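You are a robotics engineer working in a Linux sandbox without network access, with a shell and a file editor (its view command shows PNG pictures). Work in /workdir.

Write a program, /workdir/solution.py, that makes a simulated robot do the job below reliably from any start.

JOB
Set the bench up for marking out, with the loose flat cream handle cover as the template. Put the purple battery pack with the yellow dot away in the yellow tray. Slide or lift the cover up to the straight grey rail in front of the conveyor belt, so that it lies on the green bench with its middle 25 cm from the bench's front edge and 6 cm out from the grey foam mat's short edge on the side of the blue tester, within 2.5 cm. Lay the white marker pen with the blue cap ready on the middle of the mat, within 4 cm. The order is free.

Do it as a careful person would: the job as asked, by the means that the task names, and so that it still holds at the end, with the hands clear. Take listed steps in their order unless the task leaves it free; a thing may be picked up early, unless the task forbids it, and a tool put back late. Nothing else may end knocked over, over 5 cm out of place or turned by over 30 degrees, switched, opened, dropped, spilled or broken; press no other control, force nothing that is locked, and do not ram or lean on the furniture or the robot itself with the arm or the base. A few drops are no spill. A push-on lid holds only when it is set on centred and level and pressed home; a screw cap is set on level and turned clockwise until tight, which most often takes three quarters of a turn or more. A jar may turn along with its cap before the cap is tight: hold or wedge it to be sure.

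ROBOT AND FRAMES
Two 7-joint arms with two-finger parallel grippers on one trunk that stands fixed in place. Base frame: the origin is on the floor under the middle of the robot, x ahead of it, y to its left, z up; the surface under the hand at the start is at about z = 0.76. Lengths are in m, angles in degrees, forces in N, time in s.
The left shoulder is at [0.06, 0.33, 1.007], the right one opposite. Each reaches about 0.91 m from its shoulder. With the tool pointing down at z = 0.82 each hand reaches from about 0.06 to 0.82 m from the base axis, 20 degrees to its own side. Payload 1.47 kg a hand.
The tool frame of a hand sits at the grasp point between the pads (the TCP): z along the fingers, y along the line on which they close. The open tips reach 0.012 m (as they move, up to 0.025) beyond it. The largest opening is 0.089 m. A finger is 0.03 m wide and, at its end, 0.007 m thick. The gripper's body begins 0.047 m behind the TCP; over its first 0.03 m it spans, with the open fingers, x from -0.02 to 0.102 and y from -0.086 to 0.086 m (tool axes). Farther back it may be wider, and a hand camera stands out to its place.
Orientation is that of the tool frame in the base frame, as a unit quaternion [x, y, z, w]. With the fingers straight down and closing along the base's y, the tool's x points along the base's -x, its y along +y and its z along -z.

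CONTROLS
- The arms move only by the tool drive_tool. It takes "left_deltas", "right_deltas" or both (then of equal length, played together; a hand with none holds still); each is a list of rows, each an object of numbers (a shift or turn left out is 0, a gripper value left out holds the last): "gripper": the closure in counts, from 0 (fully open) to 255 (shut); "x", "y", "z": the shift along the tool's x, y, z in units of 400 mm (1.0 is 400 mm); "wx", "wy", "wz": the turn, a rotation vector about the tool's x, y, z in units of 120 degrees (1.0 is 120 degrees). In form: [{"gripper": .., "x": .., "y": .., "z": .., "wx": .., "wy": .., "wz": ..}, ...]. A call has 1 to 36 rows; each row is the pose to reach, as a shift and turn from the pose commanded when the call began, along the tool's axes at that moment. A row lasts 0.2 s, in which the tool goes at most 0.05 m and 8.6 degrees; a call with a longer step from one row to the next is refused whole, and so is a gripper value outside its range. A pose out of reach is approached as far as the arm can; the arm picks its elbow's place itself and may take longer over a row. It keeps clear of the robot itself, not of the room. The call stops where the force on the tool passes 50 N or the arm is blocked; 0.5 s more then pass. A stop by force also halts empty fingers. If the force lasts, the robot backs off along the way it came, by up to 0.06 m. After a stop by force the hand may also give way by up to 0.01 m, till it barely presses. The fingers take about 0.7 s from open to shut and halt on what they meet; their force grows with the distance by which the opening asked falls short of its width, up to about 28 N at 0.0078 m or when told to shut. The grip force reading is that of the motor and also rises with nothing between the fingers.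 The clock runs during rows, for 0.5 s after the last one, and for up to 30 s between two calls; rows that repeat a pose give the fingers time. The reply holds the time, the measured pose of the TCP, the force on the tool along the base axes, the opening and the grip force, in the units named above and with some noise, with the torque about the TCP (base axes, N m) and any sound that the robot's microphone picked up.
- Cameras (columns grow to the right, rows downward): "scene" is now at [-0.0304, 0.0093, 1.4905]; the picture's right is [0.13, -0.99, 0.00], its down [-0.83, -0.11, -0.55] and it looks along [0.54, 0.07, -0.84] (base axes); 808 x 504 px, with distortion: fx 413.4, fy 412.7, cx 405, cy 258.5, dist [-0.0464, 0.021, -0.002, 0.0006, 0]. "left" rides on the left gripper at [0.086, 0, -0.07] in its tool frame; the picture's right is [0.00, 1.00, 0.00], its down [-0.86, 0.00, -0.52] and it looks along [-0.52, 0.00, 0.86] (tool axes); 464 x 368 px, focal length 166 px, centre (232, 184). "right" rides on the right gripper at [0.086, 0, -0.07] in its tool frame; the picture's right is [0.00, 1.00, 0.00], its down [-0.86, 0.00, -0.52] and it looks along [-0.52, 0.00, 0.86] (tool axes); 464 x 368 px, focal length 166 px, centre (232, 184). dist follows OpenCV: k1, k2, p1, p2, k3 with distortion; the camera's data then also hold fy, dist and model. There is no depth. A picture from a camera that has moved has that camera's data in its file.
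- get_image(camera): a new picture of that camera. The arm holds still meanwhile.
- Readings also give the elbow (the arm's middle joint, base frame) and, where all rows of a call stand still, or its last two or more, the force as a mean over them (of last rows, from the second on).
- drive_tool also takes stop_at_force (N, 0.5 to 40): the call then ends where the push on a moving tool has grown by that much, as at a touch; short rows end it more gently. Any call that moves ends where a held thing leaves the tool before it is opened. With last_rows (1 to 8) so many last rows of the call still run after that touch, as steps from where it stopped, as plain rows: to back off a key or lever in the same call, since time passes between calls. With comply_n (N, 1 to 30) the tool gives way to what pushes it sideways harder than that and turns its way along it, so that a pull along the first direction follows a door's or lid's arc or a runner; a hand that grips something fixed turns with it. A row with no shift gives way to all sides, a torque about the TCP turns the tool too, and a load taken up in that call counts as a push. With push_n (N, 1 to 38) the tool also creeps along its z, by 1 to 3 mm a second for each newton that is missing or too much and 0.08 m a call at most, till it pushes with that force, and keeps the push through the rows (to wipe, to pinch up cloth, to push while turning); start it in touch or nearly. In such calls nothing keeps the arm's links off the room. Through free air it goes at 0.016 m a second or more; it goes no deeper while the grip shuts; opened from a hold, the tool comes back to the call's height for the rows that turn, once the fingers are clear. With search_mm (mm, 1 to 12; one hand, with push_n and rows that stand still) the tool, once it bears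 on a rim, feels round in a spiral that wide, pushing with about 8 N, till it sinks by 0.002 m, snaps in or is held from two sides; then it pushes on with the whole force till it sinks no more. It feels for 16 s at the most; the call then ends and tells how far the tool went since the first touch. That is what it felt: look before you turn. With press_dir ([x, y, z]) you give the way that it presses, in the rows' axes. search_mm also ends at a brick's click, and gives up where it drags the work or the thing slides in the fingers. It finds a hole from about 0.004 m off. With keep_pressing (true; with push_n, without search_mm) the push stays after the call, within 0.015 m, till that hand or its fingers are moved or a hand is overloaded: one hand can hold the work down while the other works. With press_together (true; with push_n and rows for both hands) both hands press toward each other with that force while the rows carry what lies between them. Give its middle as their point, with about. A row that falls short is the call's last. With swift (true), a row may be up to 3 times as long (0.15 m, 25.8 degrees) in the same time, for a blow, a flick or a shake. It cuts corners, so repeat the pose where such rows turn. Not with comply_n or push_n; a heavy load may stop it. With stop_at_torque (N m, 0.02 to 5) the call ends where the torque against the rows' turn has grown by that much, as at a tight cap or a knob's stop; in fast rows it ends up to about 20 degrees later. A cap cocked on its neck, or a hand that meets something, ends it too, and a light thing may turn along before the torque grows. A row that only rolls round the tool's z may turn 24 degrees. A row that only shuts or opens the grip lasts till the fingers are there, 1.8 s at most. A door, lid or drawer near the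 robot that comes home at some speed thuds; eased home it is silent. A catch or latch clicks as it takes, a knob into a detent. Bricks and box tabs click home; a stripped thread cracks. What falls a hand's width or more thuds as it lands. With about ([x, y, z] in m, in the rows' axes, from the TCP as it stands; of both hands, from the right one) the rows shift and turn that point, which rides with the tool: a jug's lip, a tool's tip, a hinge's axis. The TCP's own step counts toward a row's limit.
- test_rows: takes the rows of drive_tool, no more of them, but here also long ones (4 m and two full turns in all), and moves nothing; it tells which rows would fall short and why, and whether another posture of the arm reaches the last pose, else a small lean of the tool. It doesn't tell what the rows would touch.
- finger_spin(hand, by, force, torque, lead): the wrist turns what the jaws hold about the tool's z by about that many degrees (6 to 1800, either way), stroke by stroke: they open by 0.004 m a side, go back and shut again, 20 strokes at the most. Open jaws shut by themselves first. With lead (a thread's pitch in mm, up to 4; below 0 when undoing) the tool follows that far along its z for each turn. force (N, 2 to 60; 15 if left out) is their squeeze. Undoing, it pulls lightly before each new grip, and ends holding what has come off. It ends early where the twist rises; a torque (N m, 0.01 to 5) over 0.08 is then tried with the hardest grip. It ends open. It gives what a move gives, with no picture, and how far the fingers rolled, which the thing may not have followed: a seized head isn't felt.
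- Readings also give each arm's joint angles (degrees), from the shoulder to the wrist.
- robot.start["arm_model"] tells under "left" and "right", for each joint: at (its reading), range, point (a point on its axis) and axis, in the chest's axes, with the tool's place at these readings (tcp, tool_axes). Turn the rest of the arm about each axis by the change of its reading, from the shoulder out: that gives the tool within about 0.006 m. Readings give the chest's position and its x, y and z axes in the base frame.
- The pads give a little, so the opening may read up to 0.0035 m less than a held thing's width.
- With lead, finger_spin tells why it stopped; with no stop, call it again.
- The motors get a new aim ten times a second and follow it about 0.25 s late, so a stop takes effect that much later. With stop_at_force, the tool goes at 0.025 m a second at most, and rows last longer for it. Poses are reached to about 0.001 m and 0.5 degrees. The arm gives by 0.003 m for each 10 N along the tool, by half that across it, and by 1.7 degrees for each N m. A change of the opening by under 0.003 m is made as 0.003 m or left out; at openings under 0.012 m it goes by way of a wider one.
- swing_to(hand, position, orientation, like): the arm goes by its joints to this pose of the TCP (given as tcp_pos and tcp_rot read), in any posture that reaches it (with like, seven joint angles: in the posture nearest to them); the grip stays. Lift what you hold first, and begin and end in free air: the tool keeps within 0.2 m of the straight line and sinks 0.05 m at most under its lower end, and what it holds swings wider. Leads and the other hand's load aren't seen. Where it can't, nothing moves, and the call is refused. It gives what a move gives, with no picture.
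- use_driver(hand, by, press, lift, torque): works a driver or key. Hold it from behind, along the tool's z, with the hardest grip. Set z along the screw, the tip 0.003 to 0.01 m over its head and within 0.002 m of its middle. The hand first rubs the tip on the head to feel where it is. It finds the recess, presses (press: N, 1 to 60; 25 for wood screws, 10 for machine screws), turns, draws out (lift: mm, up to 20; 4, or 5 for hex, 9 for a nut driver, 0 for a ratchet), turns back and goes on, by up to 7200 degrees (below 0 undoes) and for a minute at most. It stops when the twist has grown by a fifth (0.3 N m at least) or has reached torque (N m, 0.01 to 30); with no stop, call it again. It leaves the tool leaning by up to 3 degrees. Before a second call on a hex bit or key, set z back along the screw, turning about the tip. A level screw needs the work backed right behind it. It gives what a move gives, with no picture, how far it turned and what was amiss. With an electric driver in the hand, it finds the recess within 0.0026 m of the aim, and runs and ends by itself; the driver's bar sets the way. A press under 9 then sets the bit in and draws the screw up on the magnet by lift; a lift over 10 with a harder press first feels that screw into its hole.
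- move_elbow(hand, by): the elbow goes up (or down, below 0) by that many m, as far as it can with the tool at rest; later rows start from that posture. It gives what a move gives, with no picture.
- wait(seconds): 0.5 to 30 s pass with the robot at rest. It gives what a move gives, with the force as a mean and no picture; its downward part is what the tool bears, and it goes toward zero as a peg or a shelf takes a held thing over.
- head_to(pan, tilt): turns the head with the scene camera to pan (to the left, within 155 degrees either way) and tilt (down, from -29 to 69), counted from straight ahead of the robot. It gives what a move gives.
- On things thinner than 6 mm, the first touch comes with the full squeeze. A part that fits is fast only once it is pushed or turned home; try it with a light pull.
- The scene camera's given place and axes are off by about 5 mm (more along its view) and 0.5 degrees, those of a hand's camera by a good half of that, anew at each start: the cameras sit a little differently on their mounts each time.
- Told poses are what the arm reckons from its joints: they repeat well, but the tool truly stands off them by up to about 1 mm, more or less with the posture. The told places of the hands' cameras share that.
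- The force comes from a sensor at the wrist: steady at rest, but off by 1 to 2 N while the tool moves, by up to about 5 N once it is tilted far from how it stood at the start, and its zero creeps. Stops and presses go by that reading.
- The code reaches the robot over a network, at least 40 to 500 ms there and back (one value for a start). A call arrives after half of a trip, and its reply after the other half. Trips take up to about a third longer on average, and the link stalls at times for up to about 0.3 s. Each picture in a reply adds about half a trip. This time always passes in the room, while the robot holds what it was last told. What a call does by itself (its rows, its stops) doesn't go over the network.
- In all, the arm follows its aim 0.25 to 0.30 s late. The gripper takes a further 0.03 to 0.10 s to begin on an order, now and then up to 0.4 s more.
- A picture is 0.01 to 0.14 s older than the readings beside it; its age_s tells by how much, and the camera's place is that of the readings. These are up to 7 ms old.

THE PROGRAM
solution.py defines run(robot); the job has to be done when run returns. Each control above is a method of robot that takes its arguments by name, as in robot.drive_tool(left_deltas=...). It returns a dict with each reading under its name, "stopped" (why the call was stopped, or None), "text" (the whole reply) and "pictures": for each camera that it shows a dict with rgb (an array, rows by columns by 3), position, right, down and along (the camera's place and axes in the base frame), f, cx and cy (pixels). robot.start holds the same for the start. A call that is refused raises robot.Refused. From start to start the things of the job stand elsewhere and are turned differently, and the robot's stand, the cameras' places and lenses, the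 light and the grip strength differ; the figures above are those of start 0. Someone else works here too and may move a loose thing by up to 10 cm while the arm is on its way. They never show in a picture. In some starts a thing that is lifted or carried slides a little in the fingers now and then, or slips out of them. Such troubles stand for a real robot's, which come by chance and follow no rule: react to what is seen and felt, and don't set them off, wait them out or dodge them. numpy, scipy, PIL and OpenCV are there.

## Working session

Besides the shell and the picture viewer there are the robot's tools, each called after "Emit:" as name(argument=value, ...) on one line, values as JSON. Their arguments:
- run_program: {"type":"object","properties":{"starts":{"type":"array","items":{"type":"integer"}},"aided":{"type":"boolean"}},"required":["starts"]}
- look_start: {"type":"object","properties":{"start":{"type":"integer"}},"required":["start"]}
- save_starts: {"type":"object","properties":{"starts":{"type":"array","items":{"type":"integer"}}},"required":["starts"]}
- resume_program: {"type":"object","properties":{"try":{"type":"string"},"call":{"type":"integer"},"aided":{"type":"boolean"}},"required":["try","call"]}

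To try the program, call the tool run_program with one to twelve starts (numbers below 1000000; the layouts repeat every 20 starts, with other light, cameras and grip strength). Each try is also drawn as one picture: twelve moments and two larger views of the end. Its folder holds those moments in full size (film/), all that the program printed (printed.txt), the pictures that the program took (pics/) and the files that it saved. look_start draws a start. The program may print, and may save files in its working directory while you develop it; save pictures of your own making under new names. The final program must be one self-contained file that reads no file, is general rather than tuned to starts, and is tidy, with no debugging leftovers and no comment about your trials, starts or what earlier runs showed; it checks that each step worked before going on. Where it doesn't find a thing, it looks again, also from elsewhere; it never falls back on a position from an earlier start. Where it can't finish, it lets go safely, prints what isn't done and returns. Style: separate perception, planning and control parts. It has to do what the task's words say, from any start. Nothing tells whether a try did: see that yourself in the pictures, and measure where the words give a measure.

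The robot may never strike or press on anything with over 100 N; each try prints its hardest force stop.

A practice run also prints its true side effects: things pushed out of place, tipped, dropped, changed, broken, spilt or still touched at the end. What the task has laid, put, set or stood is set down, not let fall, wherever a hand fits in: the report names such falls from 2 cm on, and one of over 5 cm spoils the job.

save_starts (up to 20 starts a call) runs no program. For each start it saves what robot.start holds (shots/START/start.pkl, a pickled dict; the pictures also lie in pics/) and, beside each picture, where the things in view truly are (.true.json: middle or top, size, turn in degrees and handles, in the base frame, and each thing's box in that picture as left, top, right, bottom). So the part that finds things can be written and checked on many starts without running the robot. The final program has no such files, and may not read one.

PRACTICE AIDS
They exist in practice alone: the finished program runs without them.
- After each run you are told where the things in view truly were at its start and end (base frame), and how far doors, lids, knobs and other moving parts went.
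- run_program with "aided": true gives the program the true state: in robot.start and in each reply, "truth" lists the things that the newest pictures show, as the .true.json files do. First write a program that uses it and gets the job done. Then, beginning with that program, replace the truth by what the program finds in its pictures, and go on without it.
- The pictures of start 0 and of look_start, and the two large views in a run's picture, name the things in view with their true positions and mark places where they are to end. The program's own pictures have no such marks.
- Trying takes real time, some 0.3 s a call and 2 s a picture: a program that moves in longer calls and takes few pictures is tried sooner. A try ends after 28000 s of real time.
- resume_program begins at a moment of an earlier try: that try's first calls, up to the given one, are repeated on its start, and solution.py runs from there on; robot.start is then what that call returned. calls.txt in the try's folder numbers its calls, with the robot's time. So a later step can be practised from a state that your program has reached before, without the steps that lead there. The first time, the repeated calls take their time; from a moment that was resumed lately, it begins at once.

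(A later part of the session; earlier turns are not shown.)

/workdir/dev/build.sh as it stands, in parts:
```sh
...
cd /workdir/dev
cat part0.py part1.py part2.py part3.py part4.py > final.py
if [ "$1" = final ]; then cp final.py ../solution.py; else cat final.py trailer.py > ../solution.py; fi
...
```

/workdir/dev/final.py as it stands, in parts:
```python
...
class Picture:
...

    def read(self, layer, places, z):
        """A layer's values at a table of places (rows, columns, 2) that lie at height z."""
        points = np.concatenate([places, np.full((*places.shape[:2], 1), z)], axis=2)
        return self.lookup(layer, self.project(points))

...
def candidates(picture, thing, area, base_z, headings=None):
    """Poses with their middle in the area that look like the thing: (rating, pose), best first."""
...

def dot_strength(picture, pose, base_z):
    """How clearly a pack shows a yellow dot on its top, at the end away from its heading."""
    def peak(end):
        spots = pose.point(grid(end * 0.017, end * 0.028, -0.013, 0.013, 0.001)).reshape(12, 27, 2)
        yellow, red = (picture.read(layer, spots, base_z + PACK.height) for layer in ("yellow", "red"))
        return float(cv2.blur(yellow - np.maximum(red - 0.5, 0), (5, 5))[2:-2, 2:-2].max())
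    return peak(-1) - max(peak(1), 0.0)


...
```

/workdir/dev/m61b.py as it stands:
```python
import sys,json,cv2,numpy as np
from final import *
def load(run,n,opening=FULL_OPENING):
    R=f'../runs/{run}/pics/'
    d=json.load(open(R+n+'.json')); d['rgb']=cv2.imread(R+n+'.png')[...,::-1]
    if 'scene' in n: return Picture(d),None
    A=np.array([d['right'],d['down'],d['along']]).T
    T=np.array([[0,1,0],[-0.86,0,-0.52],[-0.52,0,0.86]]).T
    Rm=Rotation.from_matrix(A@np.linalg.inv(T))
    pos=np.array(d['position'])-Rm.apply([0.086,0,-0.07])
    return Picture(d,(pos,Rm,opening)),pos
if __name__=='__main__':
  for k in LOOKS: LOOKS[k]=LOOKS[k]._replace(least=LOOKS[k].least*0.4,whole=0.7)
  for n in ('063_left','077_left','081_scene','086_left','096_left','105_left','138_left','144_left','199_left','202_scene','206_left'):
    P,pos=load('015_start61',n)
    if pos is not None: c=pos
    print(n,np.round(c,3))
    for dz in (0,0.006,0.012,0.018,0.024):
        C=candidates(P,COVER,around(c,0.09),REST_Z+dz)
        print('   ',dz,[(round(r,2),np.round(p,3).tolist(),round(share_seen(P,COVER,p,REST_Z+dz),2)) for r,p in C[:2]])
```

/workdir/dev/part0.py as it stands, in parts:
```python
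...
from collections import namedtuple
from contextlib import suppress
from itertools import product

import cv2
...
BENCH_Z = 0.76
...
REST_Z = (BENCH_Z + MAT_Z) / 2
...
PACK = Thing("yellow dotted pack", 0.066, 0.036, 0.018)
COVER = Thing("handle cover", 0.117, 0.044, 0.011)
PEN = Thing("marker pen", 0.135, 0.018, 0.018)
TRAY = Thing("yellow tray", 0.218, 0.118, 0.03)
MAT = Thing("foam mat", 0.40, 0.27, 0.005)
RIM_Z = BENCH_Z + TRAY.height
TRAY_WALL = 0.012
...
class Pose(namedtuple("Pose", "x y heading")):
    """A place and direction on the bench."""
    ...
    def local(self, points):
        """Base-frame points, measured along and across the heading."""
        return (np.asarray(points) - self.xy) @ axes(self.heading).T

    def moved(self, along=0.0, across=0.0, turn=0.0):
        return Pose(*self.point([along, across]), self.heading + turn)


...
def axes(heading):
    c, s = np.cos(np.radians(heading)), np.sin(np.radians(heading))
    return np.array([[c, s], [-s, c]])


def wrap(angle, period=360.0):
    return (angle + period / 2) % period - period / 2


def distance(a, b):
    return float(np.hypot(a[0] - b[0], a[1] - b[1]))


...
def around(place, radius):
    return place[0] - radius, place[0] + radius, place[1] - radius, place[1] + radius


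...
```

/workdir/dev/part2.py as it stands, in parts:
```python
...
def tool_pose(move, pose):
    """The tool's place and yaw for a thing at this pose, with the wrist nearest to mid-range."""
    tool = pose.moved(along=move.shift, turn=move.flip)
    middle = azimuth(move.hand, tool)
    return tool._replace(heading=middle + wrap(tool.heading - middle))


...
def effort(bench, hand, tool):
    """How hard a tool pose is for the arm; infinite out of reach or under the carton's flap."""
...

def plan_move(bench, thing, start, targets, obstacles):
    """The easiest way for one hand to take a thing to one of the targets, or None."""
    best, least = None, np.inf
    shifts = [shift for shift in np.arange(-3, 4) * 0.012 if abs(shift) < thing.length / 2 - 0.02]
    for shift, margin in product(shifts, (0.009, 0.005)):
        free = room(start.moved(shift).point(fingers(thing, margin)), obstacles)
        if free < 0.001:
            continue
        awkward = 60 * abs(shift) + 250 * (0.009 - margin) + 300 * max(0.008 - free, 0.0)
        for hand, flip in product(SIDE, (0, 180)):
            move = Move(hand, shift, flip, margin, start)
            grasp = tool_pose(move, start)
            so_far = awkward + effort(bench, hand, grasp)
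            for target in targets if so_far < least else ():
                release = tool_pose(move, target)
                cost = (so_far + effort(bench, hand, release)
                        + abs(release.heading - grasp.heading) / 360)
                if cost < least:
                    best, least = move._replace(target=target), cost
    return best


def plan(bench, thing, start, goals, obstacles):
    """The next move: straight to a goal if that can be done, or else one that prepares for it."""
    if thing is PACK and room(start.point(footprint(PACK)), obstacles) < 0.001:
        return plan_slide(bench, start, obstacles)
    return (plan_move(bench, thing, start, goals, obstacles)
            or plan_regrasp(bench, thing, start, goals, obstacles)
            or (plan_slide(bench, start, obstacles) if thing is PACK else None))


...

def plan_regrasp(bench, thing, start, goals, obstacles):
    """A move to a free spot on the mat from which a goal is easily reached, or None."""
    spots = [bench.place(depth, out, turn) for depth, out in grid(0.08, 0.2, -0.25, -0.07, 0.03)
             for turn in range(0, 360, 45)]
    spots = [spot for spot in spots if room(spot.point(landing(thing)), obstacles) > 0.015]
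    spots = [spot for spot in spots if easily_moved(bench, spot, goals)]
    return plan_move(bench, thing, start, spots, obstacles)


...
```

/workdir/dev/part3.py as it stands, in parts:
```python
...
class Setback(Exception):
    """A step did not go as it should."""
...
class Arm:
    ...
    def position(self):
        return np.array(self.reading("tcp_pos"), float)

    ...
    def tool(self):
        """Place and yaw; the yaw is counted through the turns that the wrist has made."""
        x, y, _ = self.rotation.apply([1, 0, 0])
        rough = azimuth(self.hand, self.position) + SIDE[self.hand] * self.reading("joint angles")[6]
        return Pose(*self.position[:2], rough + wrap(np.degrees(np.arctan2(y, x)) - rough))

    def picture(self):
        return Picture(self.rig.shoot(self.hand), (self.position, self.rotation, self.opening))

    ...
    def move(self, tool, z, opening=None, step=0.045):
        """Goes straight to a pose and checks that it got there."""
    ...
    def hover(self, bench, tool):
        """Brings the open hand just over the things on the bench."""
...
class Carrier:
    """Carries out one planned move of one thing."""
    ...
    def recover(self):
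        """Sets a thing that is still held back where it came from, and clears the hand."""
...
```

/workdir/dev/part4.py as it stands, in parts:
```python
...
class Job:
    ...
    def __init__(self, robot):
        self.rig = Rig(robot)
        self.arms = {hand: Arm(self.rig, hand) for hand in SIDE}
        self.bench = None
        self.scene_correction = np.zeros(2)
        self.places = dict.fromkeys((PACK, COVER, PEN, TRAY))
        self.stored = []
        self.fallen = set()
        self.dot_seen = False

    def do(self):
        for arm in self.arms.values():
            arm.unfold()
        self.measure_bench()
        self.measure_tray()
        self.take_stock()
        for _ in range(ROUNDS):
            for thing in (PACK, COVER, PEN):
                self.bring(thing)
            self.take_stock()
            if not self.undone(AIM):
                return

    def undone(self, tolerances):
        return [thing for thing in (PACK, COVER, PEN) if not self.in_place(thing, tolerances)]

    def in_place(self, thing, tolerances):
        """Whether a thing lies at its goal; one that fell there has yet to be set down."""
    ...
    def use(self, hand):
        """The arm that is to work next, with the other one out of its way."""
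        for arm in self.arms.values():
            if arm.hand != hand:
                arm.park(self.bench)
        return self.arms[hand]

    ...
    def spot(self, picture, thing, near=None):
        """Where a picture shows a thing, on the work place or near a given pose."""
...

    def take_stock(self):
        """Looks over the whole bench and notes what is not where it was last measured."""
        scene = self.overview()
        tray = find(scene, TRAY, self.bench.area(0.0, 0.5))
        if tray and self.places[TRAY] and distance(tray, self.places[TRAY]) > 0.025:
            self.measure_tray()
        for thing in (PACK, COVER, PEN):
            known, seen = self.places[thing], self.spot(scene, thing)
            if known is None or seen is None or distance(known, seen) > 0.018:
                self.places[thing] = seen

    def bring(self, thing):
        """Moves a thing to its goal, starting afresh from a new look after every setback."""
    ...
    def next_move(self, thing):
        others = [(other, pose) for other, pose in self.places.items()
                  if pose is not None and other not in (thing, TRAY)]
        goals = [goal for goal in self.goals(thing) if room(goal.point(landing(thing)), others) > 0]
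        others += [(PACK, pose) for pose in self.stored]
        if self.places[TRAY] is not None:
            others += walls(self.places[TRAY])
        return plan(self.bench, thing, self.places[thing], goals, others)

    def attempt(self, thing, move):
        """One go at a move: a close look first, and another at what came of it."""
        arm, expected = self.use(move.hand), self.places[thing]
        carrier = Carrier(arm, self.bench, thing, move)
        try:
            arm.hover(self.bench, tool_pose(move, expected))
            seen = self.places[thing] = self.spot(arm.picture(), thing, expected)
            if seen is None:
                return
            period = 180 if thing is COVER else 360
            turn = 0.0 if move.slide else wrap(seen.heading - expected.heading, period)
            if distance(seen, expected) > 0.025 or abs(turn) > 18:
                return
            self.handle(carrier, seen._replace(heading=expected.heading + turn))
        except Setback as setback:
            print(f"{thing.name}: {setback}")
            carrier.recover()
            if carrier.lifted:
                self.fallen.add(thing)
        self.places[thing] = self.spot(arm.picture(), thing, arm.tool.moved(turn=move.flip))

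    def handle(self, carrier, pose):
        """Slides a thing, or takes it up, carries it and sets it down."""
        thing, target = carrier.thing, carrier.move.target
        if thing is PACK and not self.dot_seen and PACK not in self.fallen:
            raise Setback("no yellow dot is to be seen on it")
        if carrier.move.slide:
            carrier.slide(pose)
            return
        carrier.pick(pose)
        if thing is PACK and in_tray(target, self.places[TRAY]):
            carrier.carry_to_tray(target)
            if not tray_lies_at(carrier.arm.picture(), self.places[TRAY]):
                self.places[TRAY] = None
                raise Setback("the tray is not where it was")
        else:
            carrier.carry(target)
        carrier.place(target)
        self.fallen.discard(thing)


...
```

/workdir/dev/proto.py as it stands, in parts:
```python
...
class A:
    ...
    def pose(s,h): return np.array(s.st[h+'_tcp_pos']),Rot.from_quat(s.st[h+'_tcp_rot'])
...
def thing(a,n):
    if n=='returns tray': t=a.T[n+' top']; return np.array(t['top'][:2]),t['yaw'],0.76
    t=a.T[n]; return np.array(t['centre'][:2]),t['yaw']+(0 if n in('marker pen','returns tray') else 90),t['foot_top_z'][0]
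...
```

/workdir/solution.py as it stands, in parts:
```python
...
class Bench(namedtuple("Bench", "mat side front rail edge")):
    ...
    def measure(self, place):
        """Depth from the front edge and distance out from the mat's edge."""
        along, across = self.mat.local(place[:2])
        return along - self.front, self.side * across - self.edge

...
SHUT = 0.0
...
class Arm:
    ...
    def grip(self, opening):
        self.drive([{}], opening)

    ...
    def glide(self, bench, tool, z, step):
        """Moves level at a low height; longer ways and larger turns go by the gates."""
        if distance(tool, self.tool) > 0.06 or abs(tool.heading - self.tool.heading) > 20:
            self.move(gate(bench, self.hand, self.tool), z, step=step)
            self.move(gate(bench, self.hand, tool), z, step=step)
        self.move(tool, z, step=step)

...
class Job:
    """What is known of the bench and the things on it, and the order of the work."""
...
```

```bash
cd /workdir/dev && mkdir -p v015 && cp part*.py final.py v015/ && cp ../solution.py v015/solution.py && python3 - <<'E'
import re
p=open('part0.py').read()
p=p.replace("from contextlib import suppress\n","from contextlib import suppress\nfrom copy import copy\n")
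p=p.replace("RIM_Z = BENCH_Z","LOOSE_THINGS = (PACK, COVER, PEN)\nRIM_Z = BENCH_Z")
open('part0.py','w').write(p)
p=open('part1.py').read()
p=p.replace('''    def read(self, layer, places, z):''','''    def over_slope(self, pose, lift, slope):
        """The picture as if the bench were lifted at a pose and rose along its heading."""
        view = copy(self)
        view.position = self.position - [0, 0, lift + slope * pose.local(self.position[:2])[0]]
        view.axes = self.axes + np.outer(self.axes[:, 2], [*slope * axes(pose.heading)[0], 0])
        return view

    def read(self, layer, places, z):''')
p=p.replace('''def dot_strength(''','''def levelled(picture, thing, near):
    """The picture corrected for a thing that may lie with either end, or both, on another."""
    def merit(view):
        found = candidates(view, thing, around(near, 0.04), REST_Z)
        return (found[0][0] if found else 0.0) + 0.1 * (view is picture)
    ends = ((0.0, 0.024), (0.024, 0.0), (0.015, 0.015))
    return max(picture, *(picture.over_slope(near, (rear + front) / 2, (front - rear) / thing.length)
                          for rear, front in ends), key=merit)


def dot_strength(''')
open('part1.py','w').write(p)
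E
cat part0.py part1.py part2.py part3.py part4.py > final.py; cat > m61c.py <<'E'
from m61b import *
import time
for n in ('077_left','086_left','096_left','105_left','138_left','144_left','199_left','206_left','063_left'):
    P,pos=load('015_start61',n)
    near=Pose(0.511,0.137,143.7) if n!='063_left' else Pose(0.43,0.314,0)
    print(n)
    for rear,front in ((0,0),(0,0.024),(0.024,0),(0.015,0.015),(0.032,0)):
        V=P.over_slope(near,(rear+front)/2,(front-rear)/COVER.length)
        C=candidates(V,COVER,around(near,0.04),REST_Z)
        print('   ',rear,front,[(round(r,2),np.round(p,3).tolist()) for r,p in C[:2]])
    t=time.time(); levelled(P,COVER,near); print(time.time()-t)
E
python3 m61c.py
```

```text
077_left
    0 0 []
    0 0.024 []
    0.024 0 [(0.52, [0.49, 0.154, 138.329])]
    0.015 0.015 []
    0.032 0 [(0.53, [0.489, 0.154, 137.15])]
0.4143791198730469
086_left
    0 0 []
    0 0.024 []
    0.024 0 [(0.55, [0.487, 0.149, 133.368])]
    0.015 0.015 []
    0.032 0 [(0.55, [0.487, 0.148, 134.873])]
0.4271087646484375
096_left
    0 0 []
    0 0.024 []
    0.024 0 [(0.54, [0.487, 0.149, 133.122])]
    0.015 0.015 []
    0.032 0 [(0.55, [0.487, 0.148, 135.105])]
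0.5019288063049316
105_left
    0 0 []
    0 0.024 []
    0.024 0 [(0.53, [0.487, 0.149, 132.965])]
    0.015 0.015 []
    0.032 0 [(0.54, [0.487, 0.149, 135.047])]
0.4523916244506836
138_left
    0 0 [(0.5, [0.485, 0.133, 118.719])]
    0 0.024 [(0.37, [0.496, 0.139, 108.29])]
    0.024 0 [(0.46, [0.493, 0.131, 125.537])]
    0.015 0.015 [(0.43, [0.499, 0.128, 117.425])]
    0.032 0 [(0.45, [0.492, 0.137, 128.968])]
0.50834059715271
144_left
    0 0 [(0.48, [0.484, 0.133, 118.199])]
    0 0.024 [(0.37, [0.508, 0.112, 102.586])]
    0.024 0 [(0.52, [0.494, 0.129, 130.28])]
    0.015 0.015 [(0.46, [0.499, 0.128, 120.836])]
    0.032 0 [(0.57, [0.494, 0.133, 134.64])]
0.47782230377197266
199_left
    0 0 []
    0 0.024 []
    0.024 0 [(0.47, [0.488, 0.135, 130.963])]
    0.015 0.015 [(0.53, [0.496, 0.136, 122.708])]
    0.032 0 [(0.5, [0.49, 0.138, 136.07])]
0.44507551193237305
206_left
    0 0 [(0.6, [0.49, 0.146, 134.912])]
    0 0.024 []
    0.024 0 [(0.66, [0.49, 0.147, 136.414])]
    0.015 0.015 [(0.42, [0.498, 0.144, 135.86])]
    0.032 0 [(0.64, [0.489, 0.147, 136.75])]
0.5137362480163574
063_left
    0 0 [(0.68, [0.43, 0.314, -0.155])]
    0 0.024 [(0.51, [0.432, 0.314, 0.121])]
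    0.024 0 [(0.41, [0.436, 0.314, 0.036])]
    0.015 0.015 [(0.51, [0.441, 0.315, 0.002])]
    0.032 0 [(0.35, [0.439, 0.314, 0.097])]
0.49343371391296387
```

```bash
cd /workdir/dev && python3 - <<'E'
p=open('part1.py').read()
p=p.replace("ends = ((0.0, 0.024), (0.024, 0.0), (0.015, 0.015))","ends = ((0.0, 0.026), (0.026, 0.0), (0.015, 0.015))")
open('part1.py','w').write(p)

p=open('part2.py').read()
def sub(a,b):
    global p
    assert p.count(a)==1,(a,p.count(a))
    p=p.replace(a,b)
sub('''def plan_move(bench, thing, start, targets, obstacles):
    """The easiest way for one hand to take a thing to one of the targets, or None."""''','''def repeats(grasp, failed):
    """How many of the failed grasps were all but the same as this one."""
    return sum(distance(grasp, other) < 0.008 and abs(wrap(grasp.heading - other.heading)) < 20
               for other in failed)


def plan_move(bench, thing, start, targets, obstacles, failed):
    """The easiest way for one hand to take a thing to one of the targets, or None."""''')
sub("so_far = awkward + effort(bench, hand, grasp)","so_far = awkward + effort(bench, hand, grasp) + 2 * repeats(grasp, failed)")
sub("def plan(bench, thing, start, goals, obstacles):","def plan(bench, thing, start, goals, obstacles, failed):")
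sub('''    return (plan_move(bench, thing, start, goals, obstacles)
            or plan_regrasp(bench, thing, start, goals, obstacles)''','''    return (plan_move(bench, thing, start, goals, obstacles, failed)
            or plan_regrasp(bench, thing, start, goals, obstacles, failed)''')
sub("def plan_regrasp(bench, thing, start, goals, obstacles):","def plan_regrasp(bench, thing, start, goals, obstacles, failed):")
sub("return plan_move(bench, thing, start, spots, obstacles)","return plan_move(bench, thing, start, spots, obstacles, failed)")
open('part2.py','w').write(p)

p=open('part4.py').read()
sub("self.places = dict.fromkeys((PACK, COVER, PEN, TRAY))","self.places = dict.fromkeys((*LOOSE_THINGS, TRAY))")
sub("        self.fallen = set()\n","        self.fallen = set()\n        self.failed_grasps = []\n")
sub('''            for thing in (PACK, COVER, PEN):
                self.bring(thing)''','''            for thing in LOOSE_THINGS:
                self.bring(thing)''')
sub("return [thing for thing in (PACK, COVER, PEN) if not self.in_place(thing, tolerances)]","return [thing for thing in LOOSE_THINGS if not self.in_place(thing, tolerances)]")
sub("    def take_stock(self):","    def take_stock(self, things=LOOSE_THINGS):")
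sub('''        for thing in (PACK, COVER, PEN):
            known, seen''','''        for thing in things:
            known, seen''')
sub("return plan(self.bench, thing, self.places[thing], goals, others)","return plan(self.bench, thing, self.places[thing], goals, others, self.failed_grasps)")
a=p.index("    def attempt(self"); b=p.index("    def handle(self")
p=p[:a]+'''    def attempt(self, thing, move):
        """One go at a move: a close look first, and another at what came of it."""
        arm, expected = self.use(move.hand), self.places[thing]
        carrier = Carrier(arm, self.bench, thing, move)
        try:
            arm.hover(self.bench, tool_pose(move, expected))
            seen = self.look_closely(arm, thing, expected)
            if seen is None:
                raise Setback("it is not seen where it was expected")
            period = 180 if thing is COVER else 360
            turn = 0.0 if move.slide else wrap(seen.heading - expected.heading, period)
            if distance(seen, expected) > 0.025 or abs(turn) > 18:
                return
            self.handle(carrier, seen._replace(heading=expected.heading + turn))
        except Setback as setback:
            print(f"{thing.name}: {setback}")
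            carrier.recover()
            if not carrier.lifted:
                self.failed_grasps.append(tool_pose(move, expected))
                self.take_stock([other for other in LOOSE_THINGS if other is not thing])
                return
            self.fallen.add(thing)
        self.look_closely(arm, thing, arm.tool.moved(turn=move.flip))

    def look_closely(self, arm, thing, near):
        """Notes where the hand's camera shows a thing; one that fell may not be lying flat."""
        picture = arm.picture()
        if thing in self.fallen:
            picture = levelled(picture, thing, near)
        self.places[thing] = self.spot(picture, thing, near)
        return self.places[thing]

'''+p[b:]
open('part4.py','w').write(p)
E
cat build.sh; cat exp3.py | head -30; awk 'length>104' part*.py
```

```text
#!/bin/bash
cd /workdir/dev
cat part0.py part1.py part2.py part3.py part4.py > final.py
if [ "$1" = final ]; then cp final.py ../solution.py; else cat final.py trailer.py > ../solution.py; fi
python3 -m pyflakes final.py 2>/dev/null; python3 -c "import final"; awk 'length>104{print FILENAME": "FNR" long "length}' final.py; wc -l final.py

def run(robot):
    rig = Rig(robot)
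    arm = Arm(rig, "right")
    bench = Bench(Pose(0.52, 0.24, 0.0), -1, -0.12, 0.157, 0.2)
    def truth(name):
        r = robot.get_image(camera="right")
        tr = r.get("truth") or []
        return [(t["centre"], t["yaw"], t.get("tilt")) for t in (tr if isinstance(tr, list) else tr.get("things", [])) if t["name"] == name and "centre" in t]
    for name, pose, across, push in (("yellow dotted pack", Pose(0.555, -0.102, 28), 0.025, 4),
                                     ("handle cover", Pose(0.433, 0.16, 0), -0.025, 4)):
        arm.hover(bench, pose)
        print(name, truth(name))
        arm.move(pose, HOVER_Z, SHUT)
        arm.move(pose, BENCH_Z + 0.035 + tip_reach(0), step=0.012)
        top = arm.feel_down(pose)
        print("top", top, arm.reading("contact_force"))
        goal = pose.moved(across=across)
        print(arm.drive(arm.rows_to(goal, arm.position[2], 0.004), None, push_n=push), arm.position, arm.reading("contact_force"))
        arm.withdraw()
        print(name, truth(name), "wanted", goal)
```

```bash
cd /workdir/dev && ./build.sh && cat > exp4.py <<'E'

_ST = {}
def _stage(carrier):
    job, rng = _ST['job'], _ST['rng']
    if _ST.get('done') or carrier.thing is not _ST['a']:
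        return
    _ST['done'] = True
    under = job.places[_ST['b']]
    for _ in range(300):
        spot = under.moved(rng.uniform(-0.04, 0.04), rng.uniform(-0.02, 0.02))
        spot = spot._replace(heading=carrier.origin.heading + rng.uniform(-70, 70))
        tool = tool_pose(carrier.move, spot)
        if np.isfinite(effort(carrier.bench, carrier.arm.hand, tool)) and carrier.bench.measure(spot)[0] > 0.04:
            break
    else:
        print('STAGE unreachable'); return
    arm = carrier.arm
    arm.glide(carrier.bench, tool, carrier.carry_z, 0.025)
    arm.grip(0.07); arm.move(arm.tool, 0.86, step=0.012); arm.grip(SHUT)
    print('STAGED', _ST['a'].name, 'on', _ST['b'].name, np.round(under.local(spot.xy), 3), round(wrap(spot.heading - under.heading, 180)))
    raise Setback('staged drop')
_pick = Carrier.pick
def _pick2(self, pose):
    _pick(self, pose)
    _stage(self)
Carrier.pick = _pick2
_init = Job.__init__
def _init2(self, robot):
    _init(self, robot)
    rng = np.random.default_rng(int(abs(sum(robot.start['left_tcp_pos']) * 1e4 + robot.start['head pan, tilt'][0] * 77)))
    a, b = [(COVER, PEN), (PACK, PEN), (PACK, COVER), (COVER, PEN)][rng.integers(4)]
    _ST.update(job=self, rng=rng, a=a, b=b)
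Job.__init__ = _init2
E
cat exp4.py >> ../solution.py; cat rep.py
```

```text
1210 final.py
import sys,glob,re,pickle,numpy as np
for d in sorted(glob.glob('/workdir/runs/'+sys.argv[1]+'*'),key=lambda d:int(d.split('start')[-1])):
    L=open(d+'/printed.txt').read().splitlines()
    plans=[re.search(r"PLAN \w+ (?:\w+ )?(\w+) (.{0,4})",l) for l in L if 'PLAN' in l]
    F=[float(m.group(1)) for l in L for m in [re.search(r'F\[.*?, .*?, (.*?)\]',l)] if m]
    el=[float(m.group(1)) for l in L for m in [re.search(r' el (\S+)',l)] if m]
    j7=[abs(float(m.group(1))) for l in L[3:] for m in [re.search(r' j7 (\S+)',l)] if m]
    print(d.split('/')[-1],' '.join(p.group(1)+':'+p.group(2)[3:] for p in plans),'| Fz',max(F,default=0),'el',min(el,default=0),'j7',max(j7,default=0),'|',[l[:60] for l in L if l[:1].strip()], [l[-70:] for l in L if "['" in l and 'drive' in l][:3])
```

Emit:
run_program(starts=[0,1,2,3,4,7,10,14,16,25,33,57])

```text
start 0: the program ran to its end; ended at 239 s after 137 calls; force stops 0; side effects: none; picture: runs/016_start0/film.png
truly, at the start (base frame, m): yellow dotted pack middle [0.418, 0.097, 0.774], turned -16.0 degrees; returns tray top [0.487, -0.242, 0.762], turned -176.0 degrees; handle cover middle [0.47, 0.325, 0.771], turned -90.0 degrees; rail right of the mat top [0.645, -0.035, 0.76], turned -90.0 degrees; marker pen middle [0.601, 0.13, 0.774], turned 152.0 degrees; foam mat top [0.52, 0.19, 0.765], turned -90.0 degrees; right flap of the carton of battery packs middle [0.522, 0.464, 0.922], turned to 170.1 degrees (shut 0.0, open 170.0); backing paper middle [0.523, -0.058, 0.761], its own corners [[0.507, -0.069, 0.76], [0.523, -0.077, 0.76], [0.537, -0.048, 0.768], [0.522, -0.039, 0.763]], 100% lying open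; returns tray middle [0.487, -0.242, 0.775], turned -176.0 degrees; red dotted pack middle [0.442, -0.269, 0.773], turned -93.0 degrees; backing paper middle [0.554, -0.073, 0.761], its own corners [[0.54, -0.068, 0.76], [0.549, -0.087, 0.76], [0.566, -0.077, 0.767], [0.559, -0.059, 0.76]], 100% lying open; backing paper middle [0.554, -0.038, 0.761], its own corners [[0.556, -0.023, 0.76], [0.538, -0.036, 0.76], [0.552, -0.052, 0.767], [0.569, -0.041, 0.76]], 100% lying open; tester power switch middle [0.573, -0.343, 0.807], turned to -0.0 degrees (shut 0.0, open 24.0); battery pack middle [0.495, 0.429, 0.769], turned -117.0 degrees; battery pack middle [0.542, 0.438, 0.793], turned 170.0 degrees; battery pack middle [0.506, 0.554, 0.885], turned -78.0 degrees
truly, at the end (base frame, m): yellow dotted pack middle [0.532, -0.228, 0.773], turned 95.0 degrees; returns tray top [0.487, -0.242, 0.762], turned -176.0 degrees; handle cover middle [0.65, -0.073, 0.766], turned 180.0 degrees; rail right of the mat top [0.645, -0.035, 0.76], turned -90.0 degrees; marker pen middle [0.515, 0.195, 0.774], turned 150.0 degrees; foam mat top [0.52, 0.19, 0.765], turned -90.0 degrees; near flap of the carton of battery packs middle [0.333, 0.631, 0.963], turned to 92.0 degrees (shut 0.0, open 120.0); right flap of the carton of battery packs middle [0.522, 0.464, 0.922], turned to 170.1 degrees (shut 0.0, open 170.0); battery pack middle [0.506, 0.554, 0.885], turned -78.0 degrees; battery pack middle [0.54, 0.591, 0.886], turned 123.0 degrees; battery pack middle [0.458, 0.593, 0.855], turned 60.0 degrees; battery pack middle [0.401, 0.652, 0.874], turned 31.0 degrees; battery pack middle [0.371, 0.602, 0.851], turned 87.0 degrees; battery pack middle [0.57, 0.558, 0.874],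 turned -67.0 degrees; battery pack middle [0.436, 0.584, 0.837], turned 38.0 degrees; battery pack middle [0.596, 0.589, 0.894], turned -2.0 degrees
truly, parts that move: right flap of the carton of battery packs turns from 0 (shut) to 170 (open) degrees: 170.1 at the start, 170.1 to 170.1 on the way, 170.1 at the end; tester power switch turns from 0 (shut) to 24 (open) degrees: -0 at the start, -0 to -0 on the way, -0 at the end; near flap of the carton of battery packs turns from 0 (shut) to 120 (open) degrees: 92 at the start, 92 to 92 on the way, 92 at the end; test button slides from 0 (shut) to 4 (open) mm: -0 at the start, -0 to -0 on the way, -0 at the end; charger power switch turns from 0 (shut) to 24 (open) degrees: -0 at the start, -0 to -0 on the way, -0 at the end; gauge vane turns from 0 (shut) to 360 (open) degrees: 0 at the start, 0 to 0 on the way, 0 at the end

start 1: the program ran to its end; ended at 191 s after 99 calls; force stops 0; side effects: none; picture: runs/016_start1/film.png
truly, at the start (base frame, m): yellow dotted pack middle [0.368, 0.218, 0.774], turned 162.0 degrees; returns tray top [0.481, -0.209, 0.762], turned -144.0 degrees; handle cover middle [0.434, 0.317, 0.771], turned -90.0 degrees; rail right of the mat top [0.595, 0.015, 0.76], turned -90.0 degrees; marker pen middle [0.516, 0.161, 0.774], turned 53.0 degrees; foam mat top [0.47, 0.24, 0.765], turned -90.0 degrees; right flap of the carton of battery packs middle [0.472, 0.514, 0.922], turned to 170.1 degrees (shut 0.0, open 170.0); battery plug middle [0.534, 0.592, 0.903], turned 56.0 degrees; battery pack middle [0.492, 0.488, 0.793], turned 170.0 degrees; backing paper middle [0.473, -0.008, 0.761], its own corners [[0.457, -0.019, 0.76], [0.473,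 -0.027, 0.76], [0.487, 0.002, 0.768], [0.472, 0.011, 0.763]], 100% lying open; backing paper middle [0.504, -0.022, 0.761], its own corners [[0.49, -0.018, 0.76], [0.499, -0.036, 0.76], [0.516, -0.027, 0.767], [0.509, -0.008, 0.76]], 100% lying open; battery pack middle [0.456, 0.604, 0.885], turned -78.0 degrees; backing paper middle [0.504, 0.012, 0.761], its own corners [[0.506, 0.027, 0.76], [0.488, 0.014, 0.76], [0.502, -0.002, 0.767], [0.519, 0.01, 0.76]], 100% lying open; battery pack middle [0.52, 0.608, 0.874], turned -67.0 degrees; battery pack middle [0.445, 0.479, 0.769], turned -117.0 degrees; battery pack middle [0.558, 0.516, 0.787], turned -108.0 degrees
truly, at the end (base frame, m): yellow dotted pack middle [0.514, -0.172, 0.773], turned 127.0 degrees; returns tray top [0.481, -0.209, 0.762], turned -144.0 degrees; handle cover middle [0.601, -0.016, 0.766], turned -1.0 degrees; rail right of the mat top [0.595, 0.015, 0.76], turned -90.0 degrees; marker pen middle [0.472, 0.24, 0.774], turned 52.0 degrees; foam mat top [0.47, 0.24, 0.765], turned -90.0 degrees; right flap of the carton of battery packs middle [0.472, 0.514, 0.922], turned to 170.1 degrees (shut 0.0, open 170.0); battery pack middle [0.456, 0.604, 0.885], turned -78.0 degrees; near flap of the carton of battery packs middle [0.283, 0.682, 0.963], turned to 92.0 degrees (shut 0.0, open 120.0); battery pack middle [0.49, 0.641, 0.886], turned 123.0 degrees; battery pack middle [0.52, 0.608, 0.874], turned -67.0 degrees; battery pack middle [0.546, 0.64, 0.894], turned -2.0 degrees; battery pack middle [0.408, 0.644, 0.855], turned 60.0 degrees; gauge vane middle [0.475, -0.7, 0.894], turned to 0.0 degrees (shut 0.0, open 360.0); battery pack middle [0.385, 0.634, 0.837], turned 38.0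 degrees; battery pack middle [0.458, 0.668, 0.854], turned 74.0 degrees
truly, parts that move: right flap of the carton of battery packs turns from 0 (shut) to 170 (open) degrees: 170.1 at the start, 170.1 to 170.1 on the way, 170.1 at the end; gauge vane turns from 0 (shut) to 360 (open) degrees: 0 at the start, 0 to 0 on the way, 0 at the end; near flap of the carton of battery packs turns from 0 (shut) to 120 (open) degrees: 92 at the start, 92 to 92 on the way, 92 at the end; charger power switch turns from 0 (shut) to 24 (open) degrees: -0 at the start, -0 to -0 on the way, -0 at the end; test button slides from 0 (shut) to 4 (open) mm: -0 at the start, -0 to -0 on the way, -0 at the end; tester power switch turns from 0 (shut) to 24 (open) degrees: -0 at the start, -0 to -0 on the way, -0 at the end; fan button slides from 0 (shut) to 1 (open) mm: -0 at the start, -0 to -0 on the way, -0 at the end

start 2: the program ran to its end; ended at 259 s after 134 calls; force stops 0; side effects: none; picture: runs/016_start2/film.png
truly, at the start (base frame, m): yellow dotted pack middle [0.46, 0.078, 0.774], turned 171.0 degrees; returns tray top [0.547, -0.209, 0.762], turned -151.0 degrees; handle cover middle [0.433, 0.16, 0.771], turned -90.0 degrees; rail right of the mat top [0.645, 0.015, 0.76], turned -90.0 degrees; marker pen middle [0.436, 0.315, 0.774], turned -133.0 degrees; foam mat top [0.52, 0.24, 0.765], turned -90.0 degrees; returns tray middle [0.547, -0.209, 0.775], turned -151.0 degrees; red dotted pack middle [0.517, -0.252, 0.773], turned -68.0 degrees; backing paper middle [0.523, -0.008, 0.761], its own corners [[0.507, -0.019, 0.76], [0.523, -0.027, 0.76], [0.537, 0.002, 0.768], [0.522, 0.011, 0.763]], 100% lying open; tester power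 switch middle [0.573, -0.293, 0.807], turned to -0.0 degrees (shut 0.0, open 24.0); backing paper middle [0.554, -0.023, 0.761], its own corners [[0.54, -0.018, 0.76], [0.549, -0.037, 0.76], [0.566, -0.027, 0.767], [0.559, -0.009, 0.76]], 100% lying open; backing paper middle [0.554, 0.012, 0.761], its own corners [[0.556, 0.027, 0.76], [0.538, 0.014, 0.76], [0.552, -0.002, 0.767], [0.569, 0.009, 0.76]], 100% lying open; right flap of the carton of battery packs middle [0.522, 0.514, 0.922], turned to 170.1 degrees (shut 0.0, open 170.0); test button middle [0.576, -0.375, 0.809], slid to -0.0 (shut 0.0, open 0.004); battery pack middle [0.495, 0.479, 0.769], turned -117.0 degrees; battery pack middle [0.542, 0.488, 0.793], turned 170.0 degrees
truly, at the end (base frame, m): yellow dotted pack middle [0.586, -0.176, 0.773], turned 119.0 degrees; returns tray top [0.547, -0.209, 0.762], turned -151.0 degrees; handle cover middle [0.647, -0.023, 0.766], turned 180.0 degrees; rail right of the mat top [0.645, 0.015, 0.76], turned -90.0 degrees; marker pen middle [0.524, 0.247, 0.774], turned -133.0 degrees; foam mat top [0.52, 0.24, 0.765], turned -90.0 degrees; right flap of the carton of battery packs middle [0.522, 0.514, 0.922], turned to 170.1 degrees (shut 0.0, open 170.0); near flap of the carton of battery packs middle [0.333, 0.681, 0.963], turned to 92.0 degrees (shut 0.0, open 120.0); battery pack middle [0.506, 0.604, 0.885], turned -78.0 degrees; battery pack middle [0.54, 0.641, 0.886], turned 123.0 degrees; battery pack middle [0.458, 0.643, 0.855], turned 60.0 degrees; battery pack middle [0.57, 0.608, 0.874], turned -67.0 degrees; battery pack middle [0.371, 0.652, 0.851], turned 87.0 degrees; battery pack middle [0.436, 0.634, 0.837], turned 38.0 degrees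; battery pack middle [0.596, 0.639, 0.894], turned -2.0 degrees; gauge vane middle [0.525, -0.7, 0.894], turned to 0.0 degrees (shut 0.0, open 360.0)
truly, parts that move: tester power switch turns from 0 (shut) to 24 (open) degrees: -0 at the start, -0 to -0 on the way, -0 at the end; right flap of the carton of battery packs turns from 0 (shut) to 170 (open) degrees: 170.1 at the start, 170.1 to 170.1 on the way, 170.1 at the end; test button slides from 0 (shut) to 4 (open) mm: -0 at the start, -0 to -0 on the way, -0 at the end; near flap of the carton of battery packs turns from 0 (shut) to 120 (open) degrees: 92 at the start, 92 to 92 on the way, 92 at the end; gauge vane turns from 0 (shut) to 360 (open) degrees: 0 at the start, 0 to 0 on the way, 0 at the end; charger power switch turns from 0 (shut) to 24 (open) degrees: -0 at the start, -0 to -0 on the way, -0 at the end; fan button slides from 0 (shut) to 1 (open) mm: -0 at the start, -0 to -0 on the way, -0 at the end

start 3: the program ran to its end; ended at 188 s after 119 calls; force stops 0; side effects: none; picture: runs/016_start3/film.png
truly, at the start (base frame, m): yellow dotted pack middle [0.525, 0.152, 0.774], turned -15.0 degrees; returns tray top [0.459, -0.217, 0.762], turned 173.0 degrees; handle cover middle [0.344, 0.118, 0.771], turned -90.0 degrees; rail right of the mat top [0.545, -0.035, 0.76], turned -90.0 degrees; marker pen middle [0.481, 0.33, 0.774], turned -91.0 degrees; foam mat top [0.42, 0.19, 0.765], turned -90.0 degrees; right flap of the carton of battery packs middle [0.422, 0.464, 0.922], turned to 170.1 degrees (shut 0.0, open 170.0); battery plug middle [0.484, 0.542, 0.903], turned 56.0 degrees; backing paper middle [0.454, -0.072, 0.761], its own corners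 [[0.44, -0.068, 0.76], [0.449, -0.087, 0.76], [0.466, -0.077, 0.767], [0.459, -0.059, 0.76]], 100% lying open; battery pack middle [0.406, 0.554, 0.885], turned -78.0 degrees; battery pack middle [0.442, 0.438, 0.793], turned 170.0 degrees; backing paper middle [0.423, -0.058, 0.761], its own corners [[0.407, -0.069, 0.76], [0.423, -0.077, 0.76], [0.437, -0.048, 0.768], [0.422, -0.039, 0.763]], 100% lying open; battery pack middle [0.47, 0.558, 0.874], turned -67.0 degrees; backing paper middle [0.454, -0.038, 0.761], its own corners [[0.456, -0.023, 0.76], [0.438, -0.036, 0.76], [0.452, -0.052, 0.767], [0.469, -0.041, 0.76]], 100% lying open; returns tray middle [0.459, -0.217, 0.775], turned 173.0 degrees; red dotted pack middle [0.41, -0.234, 0.773], turned -104.0 degrees
truly, at the end (base frame, m): yellow dotted pack middle [0.509, -0.212, 0.773], turned 83.0 degrees; returns tray top [0.459, -0.217, 0.762], turned 173.0 degrees; handle cover middle [0.55, -0.066, 0.766], turned 0.0 degrees; rail right of the mat top [0.545, -0.035, 0.76], turned -90.0 degrees; marker pen middle [0.423, 0.2, 0.774], turned -89.0 degrees; foam mat top [0.42, 0.19, 0.765], turned -90.0 degrees; right flap of the carton of battery packs middle [0.422, 0.464, 0.922], turned to 170.1 degrees (shut 0.0, open 170.0); battery pack middle [0.406, 0.554, 0.885], turned -78.0 degrees; battery pack middle [0.44, 0.591, 0.886], turned 123.0 degrees; battery pack middle [0.496, 0.589, 0.894], turned -2.0 degrees; battery pack middle [0.47, 0.558, 0.874], turned -67.0 degrees; far flap of the carton of battery packs middle [0.607, 0.624, 0.962], turned to 81.0 degrees (shut 0.0, open 120.0); near flap of the carton of battery packs middle [0.233, 0.631, 0.963], turned to 92.0 degrees (shut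 0.0, open 120.0); battery pack middle [0.54, 0.57, 0.875], turned 53.0 degrees; battery pack middle [0.457, 0.633, 0.868], turned 145.0 degrees; battery pack middle [0.358, 0.593, 0.855], turned 60.0 degrees
truly, parts that move: right flap of the carton of battery packs turns from 0 (shut) to 170 (open) degrees: 170.1 at the start, 170.1 to 170.1 on the way, 170.1 at the end; tester power switch turns from 0 (shut) to 24 (open) degrees: -0 at the start, -0 to -0 on the way, -0 at the end; far flap of the carton of battery packs turns from 0 (shut) to 120 (open) degrees: 81 at the start, 81 to 81 on the way, 81 at the end; near flap of the carton of battery packs turns from 0 (shut) to 120 (open) degrees: 92 at the start, 92 to 92 on the way, 92 at the end; charger power switch turns from 0 (shut) to 24 (open) degrees: -0 at the start, -0 to -0 on the way, -0 at the end; test button slides from 0 (shut) to 4 (open) mm: -0 at the start, -0 to -0 on the way, -0 at the end; fan button slides from 0 (shut) to 1 (open) mm: -0 at the start, -0 to -0 on the way, -0 at the end

start 4: the program ran to its end; ended at 241 s after 128 calls; force stops 0; side effects: none; picture: runs/016_start4/film.png
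truly, at the start (base frame, m): yellow dotted pack middle [0.433, -0.018, 0.774], turned 167.0 degrees; returns tray top [0.462, -0.284, 0.762], turned -87.0 degrees; handle cover middle [0.599, 0.082, 0.771], turned -90.0 degrees; rail right of the mat top [0.645, -0.085, 0.76], turned -90.0 degrees; marker pen middle [0.532, 0.284, 0.774], turned -178.0 degrees; foam mat top [0.52, 0.14, 0.765], turned -90.0 degrees; right flap of the carton of battery packs middle [0.522, 0.414, 0.922], turned to 170.1 degrees (shut 0.0, open 170.0); battery pack middle [0.542, 0.388, 0.793], turned 170.0 degrees; battery pack middle [0.495, 0.379, 0.769], turned -117.0 degrees; battery pack middle [0.498, 0.426, 0.788], turned -90.0 degrees; battery pack middle [0.506, 0.504, 0.885], turned -78.0 degrees; battery pack middle [0.529, 0.418, 0.769], turned 82.0 degrees; returns tray middle [0.462, -0.284, 0.775], turned -87.0 degrees; backing paper middle [0.523, -0.108, 0.761], its own corners [[0.507, -0.119, 0.76], [0.523, -0.127, 0.76], [0.537, -0.098, 0.768], [0.522, -0.089, 0.763]], 100% lying open; battery pack middle [0.609, 0.416, 0.787], turned -108.0 degrees; backing paper middle [0.554, -0.123, 0.761], its own corners [[0.54, -0.118, 0.76], [0.549, -0.137, 0.76], [0.566, -0.127, 0.767], [0.559, -0.109, 0.76]], 100% lying open
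truly, at the end (base frame, m): yellow dotted pack middle [0.45, -0.233, 0.773], turned 2.0 degrees; returns tray top [0.462, -0.284, 0.762], turned -87.0 degrees; handle cover middle [0.651, -0.118, 0.766], turned 0.0 degrees; rail right of the mat top [0.645, -0.085, 0.76], turned -90.0 degrees; marker pen middle [0.522, 0.144, 0.774], turned -177.0 degrees; foam mat top [0.52, 0.14, 0.765], turned -90.0 degrees; near flap of the carton of battery packs middle [0.333, 0.581, 0.963], turned to 92.0 degrees (shut 0.0, open 120.0); right flap of the carton of battery packs middle [0.522, 0.414, 0.922], turned to 170.1 degrees (shut 0.0, open 170.0); battery pack middle [0.506, 0.504, 0.885], turned -78.0 degrees; battery pack middle [0.54, 0.541, 0.886], turned 123.0 degrees; battery pack middle [0.401, 0.602, 0.874], turned 31.0 degrees; battery pack middle [0.458, 0.543, 0.855], turned 60.0 degrees; battery pack middle [0.474, 0.602, 0.867], turned -178.0 degrees; battery pack middle [0.371, 0.552, 0.851], turned 87.0 degrees; battery pack middle [0.436, 0.534, 0.837], turned 38.0 degrees; battery pack middle [0.372, 0.523, 0.84], turned -79.0 degrees
truly, parts that move: right flap of the carton of battery packs turns from 0 (shut) to 170 (open) degrees: 170.1 at the start, 170.1 to 170.1 on the way, 170.1 at the end; tester power switch turns from 0 (shut) to 24 (open) degrees: -0 at the start, -0 to -0 on the way, -0 at the end; near flap of the carton of battery packs turns from 0 (shut) to 120 (open) degrees: 92 at the start, 92 to 92 on the way, 92 at the end; test button slides from 0 (shut) to 4 (open) mm: -0 at the start, -0 to -0 on the way, -0 at the end; charger power switch turns from 0 (shut) to 24 (open) degrees: -0 at the start, -0 to -0 on the way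, -0 at the end

start 7: the program ran to its end; ended at 334 s after 204 calls; force stops 0; side effects: none; picture: runs/016_start7/film.png
truly, at the start (base frame, m): yellow dotted pack middle [0.385, 0.2, 0.774], turned -31.0 degrees; returns tray top [0.456, -0.28, 0.762], turned -129.0 degrees; handle cover middle [0.554, 0.072, 0.771], turned -90.0 degrees; rail right of the mat top [0.595, -0.035, 0.76], turned -90.0 degrees; marker pen middle [0.587, 0.191, 0.774], turned 106.0 degrees; foam mat top [0.47, 0.19, 0.765], turned -90.0 degrees; backing paper middle [0.504, -0.073, 0.761], its own corners [[0.49, -0.068, 0.76], [0.499, -0.087, 0.76], [0.516, -0.077, 0.767], [0.509, -0.059, 0.76]], 100% lying open; right flap of the carton of battery packs middle [0.472, 0.464, 0.922], turned to 170.1 degrees (shut 0.0, open 170.0); backing paper middle [0.504, -0.038, 0.761], its own corners [[0.506, -0.023, 0.76], [0.488, -0.036, 0.76], [0.502, -0.052, 0.767], [0.519, -0.041, 0.76]], 100% lying open; backing paper middle [0.473, -0.058, 0.761], its own corners [[0.457, -0.069, 0.76], [0.473, -0.077, 0.76], [0.487, -0.048, 0.768], [0.472, -0.039, 0.763]], 100% lying open; tester power switch middle [0.523, -0.343, 0.807], turned to -0.0 degrees (shut 0.0, open 24.0); returns tray middle [0.456, -0.28, 0.775], turned -129.0 degrees; battery pack middle [0.492, 0.438, 0.793], turned 170.0 degrees; red dotted pack middle [0.444, -0.331, 0.773], turned -46.0 degrees; battery pack middle [0.445, 0.429, 0.769], turned -117.0 degrees; battery pack middle [0.448, 0.476, 0.788], turned -90.0 degrees
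truly, at the end (base frame, m): yellow dotted pack middle [0.477, -0.237, 0.773], turned 141.0 degrees; returns tray top [0.456, -0.28, 0.762], turned -129.0 degrees; handle cover middle [0.601, -0.067, 0.766], turned -179.0 degrees; rail right of the mat top [0.595, -0.035, 0.76], turned -90.0 degrees; marker pen middle [0.475, 0.194, 0.774], turned 107.0 degrees; foam mat top [0.47, 0.19, 0.765], turned -90.0 degrees; right flap of the carton of battery packs middle [0.472, 0.464, 0.922], turned to 170.1 degrees (shut 0.0, open 170.0); battery pack middle [0.456, 0.554, 0.885], turned -78.0 degrees; near flap of the carton of battery packs middle [0.283, 0.631, 0.963], turned to 92.0 degrees (shut 0.0, open 120.0); battery pack middle [0.49, 0.591, 0.886], turned 123.0 degrees; battery pack middle [0.52, 0.558, 0.874], turned -67.0 degrees; battery pack middle [0.546, 0.589, 0.894], turned -2.0 degrees; battery pack middle [0.408, 0.593, 0.855], turned 60.0 degrees; battery pack middle [0.458, 0.618, 0.854], turned 74.0 degrees; battery pack middle [0.424, 0.652, 0.867], turned -178.0 degrees; battery pack middle [0.386, 0.584, 0.837], turned 38.0 degrees
truly, parts that move: right flap of the carton of battery packs turns from 0 (shut) to 170 (open) degrees: 170.1 at the start, 170.1 to 170.1 on the way, 170.1 at the end; tester power switch turns from 0 (shut) to 24 (open) degrees: -0 at the start, -0 to -0 on the way, -0 at the end; test button slides from 0 (shut) to 4 (open) mm: -0 at the start, -0 to -0 on the way, -0 at the end; near flap of the carton of battery packs turns from 0 (shut) to 120 (open) degrees: 92 at the start, 92 to 92 on the way, 92 at the end; charger power switch turns from 0 (shut) to 24 (open) degrees: -0 at the start, -0 to -0 on the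 way, -0 at the end; gauge vane turns from 0 (shut) to 360 (open) degrees: 0 at the start, 0 to 0 on the way, 0 at the end; fan button slides from 0 (shut) to 1 (open) mm: -0 at the start, -0 to -0 on the way, -0 at the end

start 10: the program ran to its end; ended at 252 s after 156 calls; force stops 0; side effects: none; picture: runs/016_start10/film.png
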